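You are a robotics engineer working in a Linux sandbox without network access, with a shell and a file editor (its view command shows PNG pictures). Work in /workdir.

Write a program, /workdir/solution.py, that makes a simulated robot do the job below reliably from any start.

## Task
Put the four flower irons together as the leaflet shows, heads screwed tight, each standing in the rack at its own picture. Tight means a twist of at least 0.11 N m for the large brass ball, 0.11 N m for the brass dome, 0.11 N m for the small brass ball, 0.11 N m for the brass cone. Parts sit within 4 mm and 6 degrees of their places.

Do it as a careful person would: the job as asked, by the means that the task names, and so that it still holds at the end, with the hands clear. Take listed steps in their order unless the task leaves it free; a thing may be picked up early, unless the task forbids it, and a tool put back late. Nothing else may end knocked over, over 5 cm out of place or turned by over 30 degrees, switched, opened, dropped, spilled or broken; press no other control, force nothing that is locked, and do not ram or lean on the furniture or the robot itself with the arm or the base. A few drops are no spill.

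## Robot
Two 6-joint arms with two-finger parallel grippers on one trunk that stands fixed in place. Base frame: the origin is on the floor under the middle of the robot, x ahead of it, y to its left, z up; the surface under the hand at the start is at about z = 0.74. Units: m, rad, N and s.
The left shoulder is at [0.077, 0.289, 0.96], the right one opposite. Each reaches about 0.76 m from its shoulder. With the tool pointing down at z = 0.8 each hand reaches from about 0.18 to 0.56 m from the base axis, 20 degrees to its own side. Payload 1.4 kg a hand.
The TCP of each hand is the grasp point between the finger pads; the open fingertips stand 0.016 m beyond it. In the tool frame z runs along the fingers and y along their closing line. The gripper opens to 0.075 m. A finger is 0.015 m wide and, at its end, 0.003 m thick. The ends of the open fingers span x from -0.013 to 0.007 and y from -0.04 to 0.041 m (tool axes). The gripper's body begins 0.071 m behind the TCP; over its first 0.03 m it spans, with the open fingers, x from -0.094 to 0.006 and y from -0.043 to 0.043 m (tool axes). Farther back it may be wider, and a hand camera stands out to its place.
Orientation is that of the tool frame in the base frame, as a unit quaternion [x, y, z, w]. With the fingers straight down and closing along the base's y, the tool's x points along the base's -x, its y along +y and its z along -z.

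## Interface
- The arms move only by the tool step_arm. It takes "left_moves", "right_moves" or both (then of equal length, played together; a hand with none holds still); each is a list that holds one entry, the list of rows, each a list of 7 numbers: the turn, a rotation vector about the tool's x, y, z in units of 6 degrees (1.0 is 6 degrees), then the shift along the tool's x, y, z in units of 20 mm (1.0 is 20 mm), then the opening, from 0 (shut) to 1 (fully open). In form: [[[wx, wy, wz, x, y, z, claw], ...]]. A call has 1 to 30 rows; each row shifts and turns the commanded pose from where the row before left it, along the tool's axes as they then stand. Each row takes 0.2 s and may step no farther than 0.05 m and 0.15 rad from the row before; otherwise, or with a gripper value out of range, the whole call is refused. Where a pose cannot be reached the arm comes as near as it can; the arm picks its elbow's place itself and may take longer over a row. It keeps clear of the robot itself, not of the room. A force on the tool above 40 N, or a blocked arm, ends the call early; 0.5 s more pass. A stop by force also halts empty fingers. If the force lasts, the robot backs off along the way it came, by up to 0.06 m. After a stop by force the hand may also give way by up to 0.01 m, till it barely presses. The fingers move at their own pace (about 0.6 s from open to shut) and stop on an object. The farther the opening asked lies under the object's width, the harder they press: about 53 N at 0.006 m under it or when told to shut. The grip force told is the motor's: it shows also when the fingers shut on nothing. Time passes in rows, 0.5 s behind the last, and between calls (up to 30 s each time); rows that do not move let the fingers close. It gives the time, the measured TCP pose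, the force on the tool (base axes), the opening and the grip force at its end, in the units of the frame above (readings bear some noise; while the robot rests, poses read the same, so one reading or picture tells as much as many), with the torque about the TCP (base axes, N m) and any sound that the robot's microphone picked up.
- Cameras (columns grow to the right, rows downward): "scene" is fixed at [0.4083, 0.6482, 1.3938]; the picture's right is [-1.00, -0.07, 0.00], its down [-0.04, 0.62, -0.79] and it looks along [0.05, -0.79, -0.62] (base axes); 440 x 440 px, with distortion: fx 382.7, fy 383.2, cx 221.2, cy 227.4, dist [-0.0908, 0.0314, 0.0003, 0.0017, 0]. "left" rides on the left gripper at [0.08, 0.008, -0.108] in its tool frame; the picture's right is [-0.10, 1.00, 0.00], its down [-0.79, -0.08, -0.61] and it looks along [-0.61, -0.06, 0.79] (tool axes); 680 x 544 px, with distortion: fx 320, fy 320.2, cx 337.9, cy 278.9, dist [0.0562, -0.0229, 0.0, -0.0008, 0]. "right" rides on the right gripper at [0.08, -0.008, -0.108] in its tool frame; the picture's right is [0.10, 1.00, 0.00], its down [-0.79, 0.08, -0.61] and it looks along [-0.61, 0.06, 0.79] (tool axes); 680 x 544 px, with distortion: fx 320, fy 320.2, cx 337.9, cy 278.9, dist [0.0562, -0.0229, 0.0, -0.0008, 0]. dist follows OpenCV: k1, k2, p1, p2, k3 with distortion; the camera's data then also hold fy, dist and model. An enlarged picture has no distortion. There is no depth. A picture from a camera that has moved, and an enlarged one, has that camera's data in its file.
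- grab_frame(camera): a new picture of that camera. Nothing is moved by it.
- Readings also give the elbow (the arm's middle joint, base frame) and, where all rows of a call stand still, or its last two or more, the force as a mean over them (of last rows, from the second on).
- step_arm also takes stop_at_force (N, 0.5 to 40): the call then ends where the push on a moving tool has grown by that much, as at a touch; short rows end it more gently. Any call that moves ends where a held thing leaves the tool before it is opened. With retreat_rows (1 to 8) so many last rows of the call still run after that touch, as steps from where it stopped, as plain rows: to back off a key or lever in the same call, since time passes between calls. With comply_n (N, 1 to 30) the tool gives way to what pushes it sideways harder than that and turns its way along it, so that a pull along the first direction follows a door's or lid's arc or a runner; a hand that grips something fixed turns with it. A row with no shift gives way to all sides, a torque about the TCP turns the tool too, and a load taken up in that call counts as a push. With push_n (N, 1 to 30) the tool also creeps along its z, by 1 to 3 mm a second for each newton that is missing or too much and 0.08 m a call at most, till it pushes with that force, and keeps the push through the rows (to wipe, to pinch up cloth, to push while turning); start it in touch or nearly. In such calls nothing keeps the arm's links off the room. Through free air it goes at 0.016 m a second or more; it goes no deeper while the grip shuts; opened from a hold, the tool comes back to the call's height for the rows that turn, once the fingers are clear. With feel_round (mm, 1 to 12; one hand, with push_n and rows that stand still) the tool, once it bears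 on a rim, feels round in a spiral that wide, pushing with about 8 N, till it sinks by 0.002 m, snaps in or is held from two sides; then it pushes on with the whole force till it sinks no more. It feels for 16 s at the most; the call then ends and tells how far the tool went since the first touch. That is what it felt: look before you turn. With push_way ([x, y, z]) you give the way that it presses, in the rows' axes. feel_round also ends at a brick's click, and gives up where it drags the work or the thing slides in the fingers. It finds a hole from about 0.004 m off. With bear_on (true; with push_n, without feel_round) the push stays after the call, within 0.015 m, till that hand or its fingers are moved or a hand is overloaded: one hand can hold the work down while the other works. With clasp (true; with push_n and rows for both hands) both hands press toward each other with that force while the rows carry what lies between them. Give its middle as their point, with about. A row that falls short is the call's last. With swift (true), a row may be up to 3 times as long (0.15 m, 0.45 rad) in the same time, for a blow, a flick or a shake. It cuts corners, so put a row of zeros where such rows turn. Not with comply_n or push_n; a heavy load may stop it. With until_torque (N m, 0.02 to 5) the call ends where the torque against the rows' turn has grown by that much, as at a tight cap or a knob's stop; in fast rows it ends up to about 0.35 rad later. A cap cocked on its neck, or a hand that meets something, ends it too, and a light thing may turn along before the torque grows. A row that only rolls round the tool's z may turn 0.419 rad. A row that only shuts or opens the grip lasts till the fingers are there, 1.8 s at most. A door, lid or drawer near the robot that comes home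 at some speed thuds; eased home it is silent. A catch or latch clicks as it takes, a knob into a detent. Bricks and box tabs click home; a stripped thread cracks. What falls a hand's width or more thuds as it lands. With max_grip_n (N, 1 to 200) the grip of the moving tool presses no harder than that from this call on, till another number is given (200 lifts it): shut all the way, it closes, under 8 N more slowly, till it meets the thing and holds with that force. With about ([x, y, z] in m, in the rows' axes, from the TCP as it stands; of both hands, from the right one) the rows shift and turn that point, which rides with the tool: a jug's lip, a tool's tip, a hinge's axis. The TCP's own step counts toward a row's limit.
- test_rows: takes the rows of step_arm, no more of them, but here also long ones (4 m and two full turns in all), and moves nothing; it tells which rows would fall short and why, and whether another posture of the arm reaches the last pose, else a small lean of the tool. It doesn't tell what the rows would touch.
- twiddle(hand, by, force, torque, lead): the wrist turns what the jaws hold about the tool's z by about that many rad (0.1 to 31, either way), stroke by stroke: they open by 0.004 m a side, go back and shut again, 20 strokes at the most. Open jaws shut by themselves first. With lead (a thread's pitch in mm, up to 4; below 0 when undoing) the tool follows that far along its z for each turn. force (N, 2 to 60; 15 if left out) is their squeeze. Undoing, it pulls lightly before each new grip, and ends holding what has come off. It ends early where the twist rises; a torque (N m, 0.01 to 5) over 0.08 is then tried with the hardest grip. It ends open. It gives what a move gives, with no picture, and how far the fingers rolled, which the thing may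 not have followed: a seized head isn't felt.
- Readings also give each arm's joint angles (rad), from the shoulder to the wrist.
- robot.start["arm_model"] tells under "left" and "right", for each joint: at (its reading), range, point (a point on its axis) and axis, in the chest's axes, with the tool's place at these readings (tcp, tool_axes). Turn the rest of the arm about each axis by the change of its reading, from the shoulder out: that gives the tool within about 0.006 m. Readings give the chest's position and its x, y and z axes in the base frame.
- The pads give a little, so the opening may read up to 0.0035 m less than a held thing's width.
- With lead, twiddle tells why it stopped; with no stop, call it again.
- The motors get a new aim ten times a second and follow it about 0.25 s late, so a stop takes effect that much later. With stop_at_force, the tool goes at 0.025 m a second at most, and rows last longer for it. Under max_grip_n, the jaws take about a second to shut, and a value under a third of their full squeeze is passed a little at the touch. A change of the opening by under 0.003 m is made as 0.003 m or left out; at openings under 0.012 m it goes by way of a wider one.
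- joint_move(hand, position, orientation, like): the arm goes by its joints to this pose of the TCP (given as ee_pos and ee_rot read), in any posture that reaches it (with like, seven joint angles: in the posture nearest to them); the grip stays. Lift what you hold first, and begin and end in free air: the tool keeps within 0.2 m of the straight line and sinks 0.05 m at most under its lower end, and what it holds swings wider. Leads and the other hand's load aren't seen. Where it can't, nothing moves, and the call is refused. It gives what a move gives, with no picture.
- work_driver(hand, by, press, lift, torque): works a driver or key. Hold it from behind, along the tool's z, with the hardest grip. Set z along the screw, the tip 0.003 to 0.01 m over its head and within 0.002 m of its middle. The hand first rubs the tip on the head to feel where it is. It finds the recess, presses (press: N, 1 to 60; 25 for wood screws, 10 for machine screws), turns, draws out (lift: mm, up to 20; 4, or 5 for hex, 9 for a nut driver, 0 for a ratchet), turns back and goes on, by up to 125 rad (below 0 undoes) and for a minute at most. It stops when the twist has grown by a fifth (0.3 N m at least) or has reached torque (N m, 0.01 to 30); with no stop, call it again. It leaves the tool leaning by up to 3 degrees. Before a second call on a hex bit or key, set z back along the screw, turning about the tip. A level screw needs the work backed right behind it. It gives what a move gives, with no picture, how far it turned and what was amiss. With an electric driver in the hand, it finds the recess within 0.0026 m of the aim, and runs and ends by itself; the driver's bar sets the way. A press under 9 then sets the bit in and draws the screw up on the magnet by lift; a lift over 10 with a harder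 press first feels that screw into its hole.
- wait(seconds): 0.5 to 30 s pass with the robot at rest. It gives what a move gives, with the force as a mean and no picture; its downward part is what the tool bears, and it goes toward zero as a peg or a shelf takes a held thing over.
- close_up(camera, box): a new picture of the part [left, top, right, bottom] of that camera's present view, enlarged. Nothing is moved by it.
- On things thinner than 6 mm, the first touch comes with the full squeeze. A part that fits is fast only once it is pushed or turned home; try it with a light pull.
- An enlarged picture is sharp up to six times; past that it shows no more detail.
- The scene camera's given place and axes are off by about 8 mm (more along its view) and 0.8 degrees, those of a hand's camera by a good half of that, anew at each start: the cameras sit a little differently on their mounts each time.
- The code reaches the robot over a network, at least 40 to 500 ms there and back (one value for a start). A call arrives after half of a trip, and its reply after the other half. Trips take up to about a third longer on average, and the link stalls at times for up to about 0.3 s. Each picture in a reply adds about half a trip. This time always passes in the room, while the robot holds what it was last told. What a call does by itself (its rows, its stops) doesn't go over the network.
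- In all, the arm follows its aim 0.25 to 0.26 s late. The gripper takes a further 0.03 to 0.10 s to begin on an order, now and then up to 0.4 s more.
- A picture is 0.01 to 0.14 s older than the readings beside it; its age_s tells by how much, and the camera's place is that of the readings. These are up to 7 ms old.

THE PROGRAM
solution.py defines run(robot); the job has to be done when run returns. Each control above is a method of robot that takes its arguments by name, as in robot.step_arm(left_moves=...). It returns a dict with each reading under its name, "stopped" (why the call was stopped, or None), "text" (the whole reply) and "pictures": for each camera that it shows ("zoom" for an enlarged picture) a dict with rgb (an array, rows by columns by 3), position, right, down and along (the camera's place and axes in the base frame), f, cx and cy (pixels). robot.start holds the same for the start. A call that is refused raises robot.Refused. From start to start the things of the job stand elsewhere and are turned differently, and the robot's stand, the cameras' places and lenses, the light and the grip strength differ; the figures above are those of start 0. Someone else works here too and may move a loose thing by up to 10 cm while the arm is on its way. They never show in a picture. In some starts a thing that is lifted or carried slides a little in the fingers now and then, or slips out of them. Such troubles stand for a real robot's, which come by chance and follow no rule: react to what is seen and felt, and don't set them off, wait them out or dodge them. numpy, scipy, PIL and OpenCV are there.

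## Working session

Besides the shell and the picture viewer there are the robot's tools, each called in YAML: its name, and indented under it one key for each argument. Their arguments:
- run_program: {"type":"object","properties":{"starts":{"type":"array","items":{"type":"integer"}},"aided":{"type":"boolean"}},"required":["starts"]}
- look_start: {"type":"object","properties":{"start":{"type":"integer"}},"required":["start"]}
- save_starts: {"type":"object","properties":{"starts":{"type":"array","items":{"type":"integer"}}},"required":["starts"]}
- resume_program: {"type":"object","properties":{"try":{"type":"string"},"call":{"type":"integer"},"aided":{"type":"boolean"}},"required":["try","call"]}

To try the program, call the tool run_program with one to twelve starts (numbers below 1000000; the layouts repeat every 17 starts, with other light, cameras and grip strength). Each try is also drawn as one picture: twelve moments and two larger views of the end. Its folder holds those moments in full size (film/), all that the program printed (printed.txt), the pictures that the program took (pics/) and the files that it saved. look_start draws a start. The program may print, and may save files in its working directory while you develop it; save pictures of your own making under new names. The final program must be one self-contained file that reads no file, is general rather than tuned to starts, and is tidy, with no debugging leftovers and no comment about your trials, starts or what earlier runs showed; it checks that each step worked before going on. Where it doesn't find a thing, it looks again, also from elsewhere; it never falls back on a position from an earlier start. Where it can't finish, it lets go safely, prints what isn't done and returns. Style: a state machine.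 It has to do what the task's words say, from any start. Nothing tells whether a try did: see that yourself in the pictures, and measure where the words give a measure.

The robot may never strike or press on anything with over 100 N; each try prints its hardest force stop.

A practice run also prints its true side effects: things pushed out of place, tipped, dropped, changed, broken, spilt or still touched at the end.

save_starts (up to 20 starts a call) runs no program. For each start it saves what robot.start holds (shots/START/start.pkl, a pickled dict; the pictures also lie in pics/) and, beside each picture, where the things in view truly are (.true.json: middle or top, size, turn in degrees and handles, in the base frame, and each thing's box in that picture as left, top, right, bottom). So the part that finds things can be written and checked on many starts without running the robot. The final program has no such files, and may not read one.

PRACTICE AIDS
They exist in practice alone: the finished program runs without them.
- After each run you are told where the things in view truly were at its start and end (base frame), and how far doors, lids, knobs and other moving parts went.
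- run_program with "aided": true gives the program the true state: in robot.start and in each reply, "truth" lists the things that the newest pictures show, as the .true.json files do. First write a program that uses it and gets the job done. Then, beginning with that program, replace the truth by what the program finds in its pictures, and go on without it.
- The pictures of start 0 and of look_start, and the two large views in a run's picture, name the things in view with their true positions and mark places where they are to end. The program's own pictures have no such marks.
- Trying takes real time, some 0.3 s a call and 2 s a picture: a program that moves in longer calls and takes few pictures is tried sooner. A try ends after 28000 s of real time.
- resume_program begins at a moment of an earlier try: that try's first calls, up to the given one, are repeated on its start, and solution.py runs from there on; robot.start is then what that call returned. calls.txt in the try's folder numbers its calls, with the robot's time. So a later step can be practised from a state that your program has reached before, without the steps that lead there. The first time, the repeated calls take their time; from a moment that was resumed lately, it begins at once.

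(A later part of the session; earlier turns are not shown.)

run_program:
  starts: [0,1,2,3,4,6]
  aided: true

```text
start 0: the program ran to its end; ended at 256 s after 146 calls; force stops 0; side effects: none; picture: runs/025_start0/film.png
truly, at the start (base frame, m): iron rack middle [0.597, -0.013, 0.764], turned -89.0 degrees; iron handle middle [0.459, 0.218, 0.757], turned -102.0 degrees; heat guard middle [0.338, -0.24, 0.757], turned 10.0 degrees; iron handle middle [0.448, 0.164, 0.757], turned -102.0 degrees; heat guard middle [0.622, -0.266, 0.757], turned -33.0 degrees; iron handle middle [0.438, 0.113, 0.757], turned -102.0 degrees; heat guard middle [0.601, -0.37, 0.757], turned 88.0 degrees; iron handle middle [0.427, 0.059, 0.757], turned -102.0 degrees; heat guard middle [0.493, -0.368, 0.757], turned 124.0 degrees; large brass ball middle [0.434, -0.181, 0.762], turned 20.0 degrees; brass dome middle [0.505, -0.037, 0.755], turned 98.0 degrees; small brass ball middle [0.349, -0.168, 0.749], turned 114.0 degrees; brass cone middle [0.4, -0.013, 0.749], turned -152.0 degrees; peg board middle [0.435, -0.178, 0.748], turned -84.0 degrees; handle rest middle [0.422, 0.143, 0.745], turned -102.0 degrees; stem sleeve middle [0.364, 0.35, 0.759], turned -90.0 degrees
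truly, at the end (base frame, m): iron rack middle [0.597, -0.013, 0.764], turned -89.0 degrees; iron handle middle [0.459, 0.218, 0.757], turned -102.0 degrees; heat guard middle [0.338, -0.24, 0.757], turned 10.0 degrees; iron handle middle [0.448, 0.164, 0.757], turned -102.0 degrees; heat guard middle [0.622, -0.266, 0.757], turned -33.0 degrees; iron handle middle [0.438, 0.113, 0.757], turned -102.0 degrees; heat guard middle [0.601, -0.37, 0.757], turned 88.0 degrees; iron handle middle [0.427, 0.059, 0.757], turned -102.0 degrees; heat guard middle [0.493, -0.368, 0.757], turned 124.0 degrees; large brass ball middle [0.434, -0.181, 0.762], turned 20.0 degrees; brass dome middle [0.505, -0.037, 0.755], turned 98.0 degrees; small brass ball middle [0.349, -0.168, 0.749], turned 114.0 degrees; brass cone middle [0.4, -0.013, 0.749], turned -152.0 degrees; stem sleeve middle [0.364, 0.35, 0.759], turned -90.0 degrees; flower heart middle [0.364, 0.4, 0.756], turned -90.0 degrees; small parts board middle [0.364, 0.475, 0.747], turned -90.0 degrees

start 1: the program ran to its end; ended at 154 s after 103 calls; force stops 0; side effects: none; picture: runs/025_start1/film.png
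truly, at the start (base frame, m): iron rack middle [0.507, 0.149, 0.764], turned -48.0 degrees; iron handle middle [0.231, 0.224, 0.757], turned -53.0 degrees; heat guard middle [0.607, -0.074, 0.757], turned 16.0 degrees; iron handle middle [0.264, 0.18, 0.757], turned -53.0 degrees; heat guard middle [0.423, 0.083, 0.757], turned -153.0 degrees; iron handle middle [0.295, 0.139, 0.757], turned -53.0 degrees; heat guard middle [0.459, 0.023, 0.757], turned -116.0 degrees; iron handle middle [0.329, 0.095, 0.757], turned -53.0 degrees; heat guard middle [0.705, -0.127, 0.757], turned 109.0 degrees; large brass ball middle [0.558, -0.229, 0.754], turned 51.0 degrees; brass dome middle [0.471, -0.131, 0.755], turned -108.0 degrees; small brass ball middle [0.601, -0.323, 0.749], turned -92.0 degrees; brass cone middle [0.375, 0.012, 0.749], turned 8.0 degrees; handle rest middle [0.263, 0.147, 0.745], turned -53.0 degrees; leaf sprig middle [0.144, 0.363, 0.746], turned -45.0 degrees; leaf sprig middle [0.191, 0.41, 0.746], turned -45.0 degrees
truly, at the end (base frame, m): iron rack middle [0.507, 0.149, 0.764], turned -48.0 degrees; iron handle middle [0.231, 0.224, 0.757], turned -53.0 degrees; heat guard middle [0.607, -0.074, 0.757], turned 16.0 degrees; iron handle middle [0.264, 0.18, 0.757], turned -53.0 degrees; heat guard middle [0.423, 0.083, 0.757], turned -153.0 degrees; iron handle middle [0.295, 0.139, 0.757], turned -53.0 degrees; heat guard middle [0.459, 0.023, 0.757], turned -116.0 degrees; iron handle middle [0.329, 0.095, 0.757], turned -53.0 degrees; heat guard middle [0.705, -0.127, 0.757], turned 109.0 degrees; large brass ball middle [0.558, -0.229, 0.754], turned 51.0 degrees; brass dome middle [0.471, -0.131, 0.755], turned -108.0 degrees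; small brass ball middle [0.601, -0.323, 0.749], turned -92.0 degrees; brass cone middle [0.375, 0.012, 0.749], turned 8.0 degrees; leaf sprig middle [0.191, 0.41, 0.746], turned -45.0 degrees; leaf sprig middle [0.144, 0.363, 0.746], turned -45.0 degrees; handle rest middle [0.263, 0.147, 0.745], turned -53.0 degrees

start 2: the program ran to its end; ended at 174 s after 93 calls; force stops 0; side effects: none; picture: runs/025_start2/film.png
truly, at the start (base frame, m): iron rack middle [0.6, -0.061, 0.764], turned -99.0 degrees; iron handle middle [0.449, 0.218, 0.757], turned -96.0 degrees; heat guard middle [0.328, -0.191, 0.757], turned -119.0 degrees; iron handle middle [0.443, 0.164, 0.757], turned -96.0 degrees; heat guard middle [0.321, 0.048, 0.757], turned -167.0 degrees; iron handle middle [0.438, 0.112, 0.757], turned -96.0 degrees; heat guard middle [0.378, -0.043, 0.757], turned 42.0 degrees; iron handle middle [0.433, 0.057, 0.757], turned -96.0 degrees; heat guard middle [0.564, -0.283, 0.757], turned -65.0 degrees; large brass ball middle [0.383, -0.11, 0.754], turned 135.0 degrees; brass dome middle [0.529, -0.44, 0.755], turned -28.0 degrees; small brass ball middle [0.37, -0.217, 0.749], turned -160.0 degrees; brass cone middle [0.455, -0.004, 0.749], turned -17.0 degrees; handle rest middle [0.42, 0.14, 0.745], turned -96.0 degrees; peg board middle [0.468, -0.21, 0.748], turned -90.0 degrees; stem sleeve middle [0.364, 0.35, 0.759], turned -90.0 degrees
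truly, at the end (base frame, m): iron rack middle [0.6, -0.061, 0.764], turned -99.0 degrees; iron handle middle [0.449, 0.218, 0.757], turned -96.0 degrees; heat guard middle [0.328, -0.191, 0.757], turned -119.0 degrees; iron handle middle [0.443, 0.164, 0.757], turned -96.0 degrees; heat guard middle [0.321, 0.048, 0.757], turned -167.0 degrees; iron handle middle [0.438, 0.112, 0.757], turned -96.0 degrees; heat guard middle [0.378, -0.043, 0.757], turned 42.0 degrees; iron handle middle [0.433, 0.057, 0.757], turned -96.0 degrees; heat guard middle [0.564, -0.283, 0.757], turned -65.0 degrees; large brass ball middle [0.383, -0.11, 0.754], turned 135.0 degrees; brass dome middle [0.529, -0.44, 0.755], turned -28.0 degrees; small brass ball middle [0.37, -0.217, 0.749], turned -160.0 degrees; brass cone middle [0.455, -0.004, 0.749], turned -17.0 degrees; stem sleeve middle [0.364, 0.35, 0.759], turned -90.0 degrees; flower heart middle [0.364, 0.4, 0.756], turned -90.0 degrees; calyx middle [0.364, 0.45, 0.754], turned -90.0 degrees

start 3: the program ran to its end; ended at 200 s after 102 calls; force stops 0; side effects: none; picture: runs/025_start3/film.png
truly, at the start (base frame, m): iron rack middle [0.563, -0.016, 0.764], turned -86.0 degrees; iron handle middle [0.377, 0.276, 0.757], turned -76.0 degrees; heat guard middle [0.411, 0.02, 0.757], turned -171.0 degrees; iron handle middle [0.39, 0.223, 0.757], turned -76.0 degrees; heat guard middle [0.267, 0.128, 0.757], turned -63.0 degrees; iron handle middle [0.403, 0.173, 0.757], turned -76.0 degrees; heat guard middle [0.308, -0.354, 0.757], turned -25.0 degrees; iron handle middle [0.416, 0.119, 0.757], turned -76.0 degrees; heat guard middle [0.548, -0.217, 0.757], turned 147.0 degrees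; large brass ball middle [0.471, -0.07, 0.754], turned 70.0 degrees; brass dome middle [0.318, -0.283, 0.755], turned -65.0 degrees; small brass ball middle [0.282, -0.177, 0.749], turned -158.0 degrees; brass cone middle [0.294, -0.04, 0.749], turned 43.0 degrees; handle rest middle [0.376, 0.193, 0.745], turned -76.0 degrees; peg board middle [0.418, -0.16, 0.748], turned -90.0 degrees; stem sleeve middle [0.314, 0.4, 0.759], turned -90.0 degrees
truly, at the end (base frame, m): iron rack middle [0.563, -0.016, 0.764], turned -86.0 degrees; iron handle middle [0.377, 0.276, 0.757], turned -76.0 degrees; heat guard middle [0.411, 0.02, 0.757], turned -171.0 degrees; iron handle middle [0.39, 0.223, 0.757], turned -76.0 degrees; heat guard middle [0.267, 0.128, 0.757], turned -63.0 degrees; iron handle middle [0.403, 0.173, 0.757], turned -76.0 degrees; heat guard middle [0.308, -0.354, 0.757], turned -25.0 degrees; iron handle middle [0.416, 0.119, 0.757], turned -76.0 degrees; heat guard middle [0.548, -0.217, 0.757], turned 147.0 degrees; large brass ball middle [0.471, -0.07, 0.754], turned 70.0 degrees; brass dome middle [0.318, -0.283, 0.755], turned -65.0 degrees; small brass ball middle [0.282, -0.177, 0.749], turned -158.0 degrees; brass cone middle [0.294, -0.04, 0.749], turned 43.0 degrees; stem sleeve middle [0.314, 0.4, 0.759], turned -90.0 degrees; flower heart middle [0.314, 0.45, 0.756], turned -90.0 degrees; calyx middle [0.314, 0.5, 0.754], turned -90.0 degrees

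start 4: the program ran to its end; ended at 183 s after 115 calls; force stops 0; side effects: none; picture: runs/025_start4/film.png
truly, at the start (base frame, m): iron rack middle [0.561, 0.019, 0.764], turned -89.0 degrees; iron handle middle [0.379, 0.311, 0.757], turned -90.0 degrees; heat guard middle [0.481, 0.16, 0.757], turned 179.0 degrees; iron handle middle [0.379, 0.256, 0.757], turned -90.0 degrees; heat guard middle [0.276, 0.232, 0.757], turned 79.0 degrees; iron handle middle [0.379, 0.204, 0.757], turned -90.0 degrees; heat guard middle [0.34, -0.104, 0.757], turned -177.0 degrees; iron handle middle [0.379, 0.149, 0.757], turned -90.0 degrees; heat guard middle [0.295, -0.28, 0.757], turned 15.0 degrees; large brass ball middle [0.528, 0.243, 0.754], turned -31.0 degrees; brass dome middle [0.488, -0.107, 0.754], turned -41.0 degrees; small brass ball middle [0.421, 0.035, 0.749], turned -95.0 degrees; brass cone middle [0.572, -0.292, 0.749], turned -57.0 degrees; handle rest middle [0.358, 0.23, 0.745], turned -90.0 degrees; peg board middle [0.418, -0.11, 0.748], turned -90.0 degrees; stem sleeve middle [0.314, 0.45, 0.759], turned -90.0 degrees
truly, at the end (base frame, m): iron rack middle [0.561, 0.019, 0.764], turned -89.0 degrees; iron handle middle [0.379, 0.311, 0.757], turned -90.0 degrees; heat guard middle [0.481, 0.16, 0.757], turned 179.0 degrees; iron handle middle [0.379, 0.256, 0.757], turned -90.0 degrees; heat guard middle [0.276, 0.232, 0.757], turned 79.0 degrees; iron handle middle [0.379, 0.204, 0.757], turned -90.0 degrees; heat guard middle [0.34, -0.104, 0.757], turned -177.0 degrees; iron handle middle [0.379, 0.149, 0.757], turned -90.0 degrees; heat guard middle [0.295, -0.28, 0.757], turned 15.0 degrees; large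 brass ball middle [0.528, 0.243, 0.754], turned -31.0 degrees; brass dome middle [0.488, -0.107, 0.754], turned -41.0 degrees; small brass ball middle [0.421, 0.035, 0.749], turned -95.0 degrees; brass cone middle [0.572, -0.292, 0.749], turned -57.0 degrees; stem sleeve middle [0.314, 0.45, 0.759], turned -90.0 degrees; flower heart middle [0.314, 0.5, 0.756], turned -90.0 degrees; handle rest middle [0.358, 0.23, 0.745], turned -90.0 degrees

start 6: the program ran to its end; ended at 204 s after 108 calls; force stops 0; side effects: none; picture: runs/025_start6/film.png
truly, at the start (base frame, m): iron rack middle [0.502, 0.065, 0.764], turned 91.0 degrees; iron handle middle [0.293, 0.278, 0.757], turned -78.0 degrees; heat guard middle [0.4, -0.016, 0.757], turned -3.0 degrees; iron handle middle [0.305, 0.224, 0.757], turned -78.0 degrees; heat guard middle [0.287, -0.274, 0.757], turned 84.0 degrees; iron handle middle [0.316, 0.173, 0.757], turned -78.0 degrees; heat guard middle [0.257, -0.153, 0.757], turned 107.0 degrees; iron handle middle [0.328, 0.119, 0.757], turned -78.0 degrees; heat guard middle [0.279, -0.076, 0.757], turned -115.0 degrees; large brass ball middle [0.487, -0.13, 0.754], turned -23.0 degrees; brass dome middle [0.288, -0.372, 0.755], turned 67.0 degrees; small brass ball middle [0.229, -0.087, 0.749], turned -160.0 degrees; brass cone middle [0.307, -0.074, 0.749], turned 140.0 degrees; handle rest middle [0.29, 0.194, 0.745], turned -78.0 degrees; peg board middle [0.374, -0.21, 0.748], turned -83.0 degrees; stem sleeve middle [0.264, 0.4, 0.759], turned -90.0 degrees
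truly, at the end (base frame, m): iron rack middle [0.502, 0.065, 0.764], turned 91.0 degrees; iron handle middle [0.293, 0.278, 0.757], turned -78.0 degrees; heat guard middle [0.4, -0.016, 0.757], turned -3.0 degrees; iron handle middle [0.305, 0.224, 0.757], turned -78.0 degrees; heat guard middle [0.287, -0.274, 0.757], turned 84.0 degrees; iron handle middle [0.316, 0.173, 0.757], turned -78.0 degrees; heat guard middle [0.257, -0.153, 0.757], turned 107.0 degrees; iron handle middle [0.328, 0.119, 0.757], turned -78.0 degrees; heat guard middle [0.279, -0.076, 0.757], turned -115.0 degrees; large brass ball middle [0.487, -0.13, 0.754], turned -23.0 degrees; brass dome middle [0.288, -0.372, 0.755], turned 67.0 degrees; small brass ball middle [0.229, -0.087, 0.749], turned -160.0 degrees; brass cone middle [0.307, -0.074, 0.749], turned 140.0 degrees; stem sleeve middle [0.264, 0.4, 0.759], turned -90.0 degrees; flower heart middle [0.264, 0.45, 0.756], turned -90.0 degrees; leaf sprig middle [0.343, 0.455, 0.746], turned -90.0 degrees
```

```bash
cd /workdir; for d in runs/025_*; do echo "== $d"; grep -E 'CHECK|missing|Trace|Error|votes|gauge|#  |Trouble' $d/log.txt | cut -c13-140 | sed 's/CHECK //; s/mid \[[^]]*\]//' | awk '{$1=$1};1' | paste -sd'|' | cut -c1-1100; done
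```

```text
== runs/025_start0
votes 90.0|votes 227.5|gauge [-4.7 0.3 -0. 0. 0. -0.3]|handle tilt 91 head -12 err [-2.4 -0.5 1. ] true tilt 90 yaw -102.0|handle tilt 90 head -12 err [-2.1 -1.5 1.3] true tilt 90 yaw -102.0|small brass ball tilt 85 head -146 err [-1.9 -0.1 1.3] true tilt 85 yaw 114.0|large brass ball tilt 75 head -162 err [-2.5 0.6 -0.4] true tilt 73 yaw 20.0|brass cone tilt 109 head -152 err [-1.7 0.3 0.6] true tilt 110 yaw -152.0|guard tilt 1 head 6 err [-1.7 -0.6 -0.7] true tilt 0 yaw 88.0|guard tilt 0 head 45 err [-2.6 -0.6 -1.3] true tilt 0 yaw 124.0|guard tilt 1 head -29 err [-3.5 1.5 -1.1] true tilt 0 yaw 10.0|handle tilt 88 head -14 err [ 0. -1.7 3.5] true tilt 90 yaw -102.0|handle tilt 88 head -14 err [-0. -1.2 3.8] true tilt 90 yaw -102.0|brass dome tilt 1 head 9 err [-0. 1.7 -0.5] true tilt 0 yaw 98.0|guard tilt 0 head 15 err [-0.5 -0.1 -0.7] true tilt 0 yaw -33.0|missing [] real 238.0286614894867
== runs/025_start1
votes 100.0|votes 254.23667526245117|gauge [-7.8 -1.7 -0. 0. 0. -0.1]|brass dome tilt 0 head 20 err [-0.9 -0.4 -0.9] true tilt 0 yaw -108.0|small brass ball tilt 86 head 153 err [-1.1 0.5 1. ] true tilt 86 yaw -92.0|brass cone tilt 111 head 9 err [-0.7 -0.8 0.9] true tilt 110 yaw 8.0|guard tilt 0 head 12 err [-0.2 -0.3 -0.6] true tilt 0 yaw 109.0|guard tilt 0 head -5 err [ 0.2 -0.1 -0.8] true tilt 0 yaw 16.0|handle tilt 90 head 37 err [-2.4 -1.9 1.2] true tilt 90 yaw -53.0|handle tilt 91 head 37 err [-1.5 -2.1 1.4] true tilt 90 yaw -53.0|handle tilt 90 head 37 err [-0.4 0.6 1.3] true tilt 90 yaw -53.0|handle tilt 92 head 38 err [-1.3 6.5 -3.8] true tilt 90 yaw -53.0|guard tilt 0 head -136 err [ 0. 1.1 -1.9] true tilt 0 yaw -116.0|guard tilt 0 head -74 err [-0.8 1.7 -1.7] true tilt 0 yaw -153.0|large brass ball tilt 73 head -128 err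 [ 0.7 -0.9 0.1] true tilt 73 yaw 51.0|missing [] real 163.32006525993347
== runs/025_start2
votes -205.5|votes -158.5|gauge [-6.8 1.4 -0. 0. 0. 0.4]|handle tilt 90 head -5 err [-2. -1.8 2.1] true tilt 90 yaw -96.0|handle tilt 88 head -6 err [-2.2 -2.6 3.9] true tilt 90 yaw -96.0|handle tilt 91 head -5 err [-2.4 -2.2 2.1] true tilt 90 yaw -96.0|handle tilt 90 head -5 err [-2.9 -0.6 1.2] true tilt 90 yaw -96.0|large brass ball tilt 73 head -97 err [-0.3 -1.5 -0. ] true tilt 72 yaw 135.0|brass dome tilt 0 head -3 err [ 0.8 -0.8 -1.1] true tilt 0 yaw -28.0|small brass ball tilt 86 head 100 err [-0.6 -1.2 0.7] true tilt 85 yaw -160.0|guard tilt 0 head -23 err [ 0.6 -2.8 -1.7] true tilt 0 yaw -119.0|guard tilt 0 head -16 err [-0.2 -1.3 -0.7] true tilt 0 yaw 42.0|guard tilt 0 head 2 err [-1.7 -0.8 -0.4] true tilt 0 yaw -167.0|brass cone tilt 110 head -16 err [-1.5 -2. 0.3] true tilt 110 yaw -17.0|guard tilt 0 head 122 err [ 1.9 -1.8 -1.4] true tilt 0 yaw -65.0|missing [] real 159.25992894172668
== runs/025_start3
votes -112.46239852905273|votes -220.90881156921387|gauge [-4.2 4. -0. 0. 0. -0.5]|handle tilt 90 head 14 err [-2.8 -1.1 1.6] true tilt 90 yaw -76.0|brass dome tilt 2 head 33 err [-2. -2.2 0. ] true tilt 0 yaw -65.0|small brass ball tilt 86 head -43 err [-1.8 -1.9 1.3] true tilt 86 yaw -158.0|brass cone tilt 111 head 43 err [-2.8 -1.3 1.7] true tilt 110 yaw 43.0|guard tilt 0 head -19 err [-1.7 -2.3 -0.7] true tilt 0 yaw -25.0|large brass ball tilt 72 head -27 err [ 0.1 -0.2 0.2] true tilt 72 yaw 70.0|guard tilt 0 head -79 err [ 1.5 0.5 -0.9] true tilt 0 yaw 147.0|handle tilt 89 head 13 err [-0.9 -1.5 3. ] true tilt 90 yaw -76.0|guard tilt 1 head -3 err [-2.1 -1.7 -0.8] true tilt 0 yaw -63.0|guard tilt 1 head -165 err [ 1.2 0.3 -1.2] true tilt 0 yaw -171.0|handle tilt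 90 head 13 err [-1. -0.9 2.6] true tilt 90 yaw -76.0|handle tilt 90 head 13 err [-2. -0.2 1.6] true tilt 90 yaw -76.0|missing [] real 173.19798040390015
== runs/025_start4
votes -194.5|votes -199.5|gauge [-13.3 1.8 0. 0. 0. 0.1]|handle tilt 91 head 0 err [-0.7 -0.5 2. ] true tilt 90 yaw -90.0|handle tilt 90 head -0 err [-0.6 0.2 1.5] true tilt 90 yaw -90.0|handle tilt 91 head 1 err [-0.5 -0.3 2. ] true tilt 90 yaw -90.0|brass dome tilt 161 head 6 err [-0.5 -0.2 0.9] true tilt 161 yaw -41.0|small brass ball tilt 85 head 165 err [-2.7 -2.8 6.5] true tilt 85 yaw -95.0|brass cone tilt 118 head -51 err [-8.7 7. 9. ] true tilt 110 yaw -57.0|guard tilt 0 head -28 err [ 0.1 -0.2 -1.2] true tilt 0 yaw -177.0|guard tilt 0 head 21 err [-1.4 2.4 0.4] true tilt 0 yaw 79.0|guard tilt 0 head 23 err [-0.7 -0.8 0.1] true tilt 0 yaw 15.0|handle tilt 93 head 0 err [ 1.6 -0. 1.4] true tilt 90 yaw -90.0|large brass ball tilt 73 head 149 err [-0.3 -0.2 -0.2] true tilt 73 yaw -31.0|guard tilt 1 head -21 err [-0.2 -0.7 -0.8] true tilt 0 yaw 179.0|missing [] real 185.0301752090454
== runs/025_start6
votes -169.5|votes -158.5|gauge [ 7.6 -1.8 -0. 0. 0. 0.5]|large brass ball tilt 74 head -174 err [-1. -0.1 -0.2] true tilt 73 yaw -23.0|brass dome tilt 0 head -61 err [-3.4 -0.1 -0.8] true tilt 0 yaw 67.0|handle tilt 93 head 13 err [2.4 2.7 1.5] true tilt 90 yaw -78.0|handle tilt 92 head 13 err [2.5 2.4 1.7] true tilt 90 yaw -78.0|handle tilt 92 head 14 err [2.4 2.3 1.8] true tilt 90 yaw -78.0|brass cone tilt 111 head -15 err [-1.5 2.1 1.5] true tilt 110 yaw 140.0|guard tilt 0 head -42 err [-0.9 1.3 -0.2] true tilt 0 yaw -115.0|small brass ball tilt 85 head 100 err [-1.9 -2.9 6.8] true tilt 85 yaw -160.0|guard tilt 0 head -7 err [-2.2 1. 0.1] true tilt 0 yaw 84.0|guard tilt 0 head 24 err [-2.1 2.7 0.1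] true tilt 0 yaw 107.0|guard tilt 0 head 15 err [-0.7 1.8 0.2] true tilt 0 yaw -3.0|handle tilt 89 head 12 err [-0.4 1.4 -3.7] true tilt 90 yaw -78.0|missing [] real 193.15275979042053
```

```bash
cd /workdir; ls; ls src dev; wc -l src/*.py; cat src/a_geometry.py
```

```text
dev
m1.png
m2.png
pics
runs
shots
show_truth.py
solution.py
src
start0
dev:
__pycache__
colours.py
ed.py
errfit.py
errfit2.py
errfit3.py
exp.py
exp0.py
harness.py
kin.py
lib.py
mont.py
old_src
ortho.py
plot.py
pnp0.py
reach.py
refine.py
sfm.py
src.py
t_body.py
t_cal.py
t_dome.py
t_fing.py
t_fric.py
t_fric2.py
t_hand.py
t_inrack.py
t_inrack2.py
t_probe.py
t_prof.py
t_rack.py
t_rack2.py
t_reach2.py
t_reach3.py
t_stops.py

src:
a_geometry.py
b_vision.py
c_parts.py
d_calibration.py
e_arm.py
f_space.py
g_finding.py
  235 src/a_geometry.py
  529 src/b_vision.py
   66 src/c_parts.py
  116 src/d_calibration.py
  215 src/e_arm.py
  255 src/f_space.py
  207 src/g_finding.py
 1623 total
"""Puts four flower irons together and stands each in the rack at its picture.

The hand cameras are calibrated on the rack and the table is searched for the parts. Handles go into the
rack and guards onto their shafts. Each head is set on its shaft, then one hand lifts the iron out and the
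other screws the head tight, and the iron goes back. Job, at the end of the file, is the state machine.
"""

from collections import Counter
from enum import Enum, auto
from functools import cached_property

import cv2
import numpy as np
from scipy.sparse.csgraph import dijkstra
from scipy.spatial import cKDTree
from scipy.spatial.transform import Rotation

MM = 0.001
DEG = np.pi / 180
EX, EY, UP = np.eye(3)
TABLE_Z = 0.74
HANDS = ("left", "right")


class Trouble(Exception):
    """A step did not go as it should."""


# ---------------------------------------------------------------- geometry

def unit(v):
    v = np.asarray(v, float)
    return v / np.maximum(np.linalg.norm(v, axis=-1, keepdims=True), 1e-12)


def norm(v):
    return float(np.linalg.norm(v))


def flat(v):
    return np.array([v[0], v[1], 0.0])


def heading(v):
    return float(np.arctan2(v[1], v[0]))


def wrap(angle):
    return (angle + np.pi) % (2 * np.pi) - np.pi


def angle_between(a, b):
    return float(np.arccos(np.clip(unit(a) @ unit(b), -1, 1)))


def rot(vector):
    return cv2.Rodrigues(np.asarray(vector, float))[0]


def rotvec(matrix):
    return Rotation.from_matrix(matrix).as_rotvec()


def turning(a, b):
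    """The smallest rotation that takes direction a to direction b."""
    axis = np.cross(unit(a), unit(b))
    if norm(axis) < 1e-9:
        axis = np.cross(a, EX if abs(a[0]) < 0.9 else EY)
    return rot(unit(axis) * angle_between(a, b))


class Pose:
    """A rigid placement, or an array of them: axes R (as columns) and origin p."""

    def __init__(self, R=None, p=(0, 0, 0)):
        self.R = np.eye(3) if R is None else np.asarray(R, float)
        self.p = np.asarray(p, float)

    def __matmul__(self, other):
        return Pose(self.R @ other.R, (self.R @ other.p[..., None])[..., 0] + self.p)

    def __getitem__(self, pick):
        return Pose(self.R[pick], self.p[pick])

    @property
    def axis(self):
        return self.R[..., 2]

    def inv(self):
        back = np.swapaxes(self.R, -1, -2)
        return Pose(back, -(back @ self.p[..., None])[..., 0])

    def at(self, points):
        return np.asarray(points, float) @ self.R.T + self.p

    def each(self, points):
        """The same points, placed by each pose of an array."""
        return points @ np.swapaxes(self.R, -1, -2) + self.p[..., None, :]

    def local(self, points):
        return (np.asarray(points, float) - self.p) @ self.R

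    def shifted(self, shift):
        return Pose(self.R, self.p + shift)

    def turned(self, R, about):
        return Pose(R, about - R @ about) @ self

    def nudged(self, twist):
        """Moved by a twist: a shift, then a rotation vector about the origin."""
        return Pose(rot(twist[3:]) @ self.R, self.p + twist[:3])

    def minus(self, other):
        return np.r_[self.p - other.p, rotvec(self.R @ other.R.T)]

    def towards(self, other, share):
        return self.nudged(other.minus(self) * share)


def stack(poses):
    return Pose([pose.R for pose in poses], [pose.p for pose in poses])


def spin(axis, angle):
    """Rotations about the x, y or z axis (0, 1, 2) by an array of angles."""
    i, j = (axis + 1) % 3, (axis + 2) % 3
    R = np.zeros(np.shape(angle) + (3, 3))
    R[..., axis, axis] = 1
    R[..., i, i] = R[..., j, j] = np.cos(angle)
    R[..., j, i], R[..., i, j] = np.sin(angle), -np.sin(angle)
    return R


def along(point, axis):
    """The pose of a round part with its foot at point and its z along axis."""
    return Pose(spin(2, heading(axis)) @ spin(1, angle_between(UP, axis)), point)


def hand_axes(azimuth, pitch, roll=0.0):
    """Tool axes: pointing down, pitched outward, turned to azimuth, rolled."""
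    return spin(2, azimuth) @ spin(1, np.pi - pitch) @ spin(2, roll)


def spread(shift, turn, axes=np.eye(3)):
    """A pose's covariance from its standard errors along and about the given axes."""
    both = np.kron(np.eye(2), axes)
    return both @ np.diag(np.r_[np.broadcast_to(shift, 3), np.broadcast_to(turn, 3)] ** 2) @ both.T


def levered(covariance, lever):
    """A pose's covariance at a point this far from where it was given."""
    carry = np.block([[np.eye(3), np.cross(lever, np.eye(3))], [np.zeros((3, 3)), np.eye(3)]])
    return carry @ covariance @ carry.T


def fuse(estimates):
    """The best estimate, and its covariance, from pairs of a value and its covariance."""
    covariance = np.linalg.inv(sum(np.linalg.inv(doubt) for _, doubt in estimates))
    return covariance @ sum(np.linalg.solve(doubt, value) for value, doubt in estimates), covariance


# ---------------------------------------------------------------- kinematics

class Chain:
    """One arm's kinematics in closed form, with both arms' joint angles in the same sense."""

    def __init__(self, model, chest):
        point = np.array(model["point"]) + chest
        self.sign = np.array([model["axis"][0][2], 1, 1, 1, model["axis"][0][2], model["axis"][0][2]])
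        self.zero = np.array([0, 0, 0, 0, np.pi / 2, 0])
        self.low, self.high = np.sort([self.angles(ends) for ends in np.array(model["range"]).T], axis=0)
        self.base = np.r_[point[0, :2], point[1, 2]]
        self.lead = norm(point[1] - self.base)
        self.upper, self.fore = norm(point[3] - point[1]), norm(point[4] - point[3])
        q = self.angles(model["at"])
        self.bend = np.arccos((point[4, 2] - point[3, 2]) / self.fore) - q[1] - q[2]
        hand = spin(2, q[0]) @ spin(1, q[1] + q[2] + q[3]) @ UP
        self.neck = (point[5] - point[4]) @ hand
        self.tip = np.array(model["tool_axes"]) @ (model["tcp"] + chest - point[4] - self.neck * hand)

    def angles(self, reading):
        return self.sign * (np.asarray(reading, float)[[0, 1, 3, 4, 5, 6]] - self.zero)

    def frames(self, q):
        """The tool's pose, and a point on each joint's axis and that axis."""
        q = np.moveaxis(np.asarray(q, float), -1, 0)
        plane = spin(2, q[0])
        out, side, up = plane[..., 0], plane[..., 1], plane[..., 2]

        def link(length, angle):
            return length * (out * np.sin(angle)[..., None] + up * np.cos(angle)[..., None])

        shoulder = self.base + self.lead * out
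        elbow = shoulder + link(self.upper, q[1])
        wrist = elbow + link(self.fore, q[1] + q[2] + self.bend)
        centre = wrist + link(self.neck, q[1] + q[2] + q[3])
        pitched = plane @ spin(1, q[1] + q[2] + q[3])
        R = pitched @ spin(0, q[4]) @ spin(2, q[5])
        points = np.stack([self.base + 0 * out, shoulder, elbow, wrist, centre, centre], -2)
        axes = np.stack([up, side, side, side, pitched[..., 0], R[..., 2]], -2)
        return Pose(R, centre + R @ self.tip), points, axes

    def pose(self, q):
        return self.frames(q)[0]

    def solve(self, pose):
        """Joint angles for tool poses, and the room left to the nearest limit (rad; under 0: none)."""
        centre = pose.p - pose.R @ self.tip - self.base
        azimuth = np.arctan2(centre[..., 1], centre[..., 0])
        R = spin(2, -azimuth) @ pose.R
        pitch = np.arctan2(R[..., 0, 2], R[..., 2, 2]) % (2 * np.pi)
        yaw = -np.arcsin(np.clip(R[..., 1, 2], -1, 1))
        roll = np.arctan2(R[..., 1, 0], R[..., 1, 1])
        out = np.hypot(centre[..., 0], centre[..., 1]) - self.lead - self.neck * np.sin(pitch)
        up = centre[..., 2] - self.neck * np.cos(pitch)
        reach = np.hypot(out, up)
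        cosine = (reach ** 2 - self.upper ** 2 - self.fore ** 2) / (2 * self.upper * self.fore)
        knee = np.arccos(np.clip(cosine, -1, 1))
        lift = np.arctan2(out, up) - np.arctan2(self.fore * np.sin(knee), self.upper + self.fore * np.cos(knee))
        q = np.stack([azimuth, lift, knee - self.bend, wrap(pitch - lift - knee + self.bend), yaw, roll], -1)
        room = np.minimum(q - self.low, self.high - q).min(-1)
        return q, np.minimum(room, 12 * (self.upper + self.fore - 0.004 - reach))

    def twists(self, q, about):
        """How a point that rides on the tool shifts and turns with each joint."""
        _, points, axes = self.frames(q)
        return np.r_[np.cross(axes, about - points).T, axes.T]

    def loads(self, q):
        """Rough moments of the arm's own weight about its joints (N m)."""
        tool, points, axes = self.frames(q)
        middles = (points[..., 1:3, :] + points[..., 2:4, :]) / 2
        lumps = np.concatenate([middles, points[..., 4:, :], (tool @ Pose(p=[-0.035, 0, -0.09])).p[..., None, :]], -2)
        borne = np.triu(np.ones((6, 5)), -1) * [11.8, 8.8, 3.9, 3.4, 5.9]
        return (np.cross(UP, borne @ lumps - borne.sum(1)[:, None] * points) * axes).sum(-1)
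```

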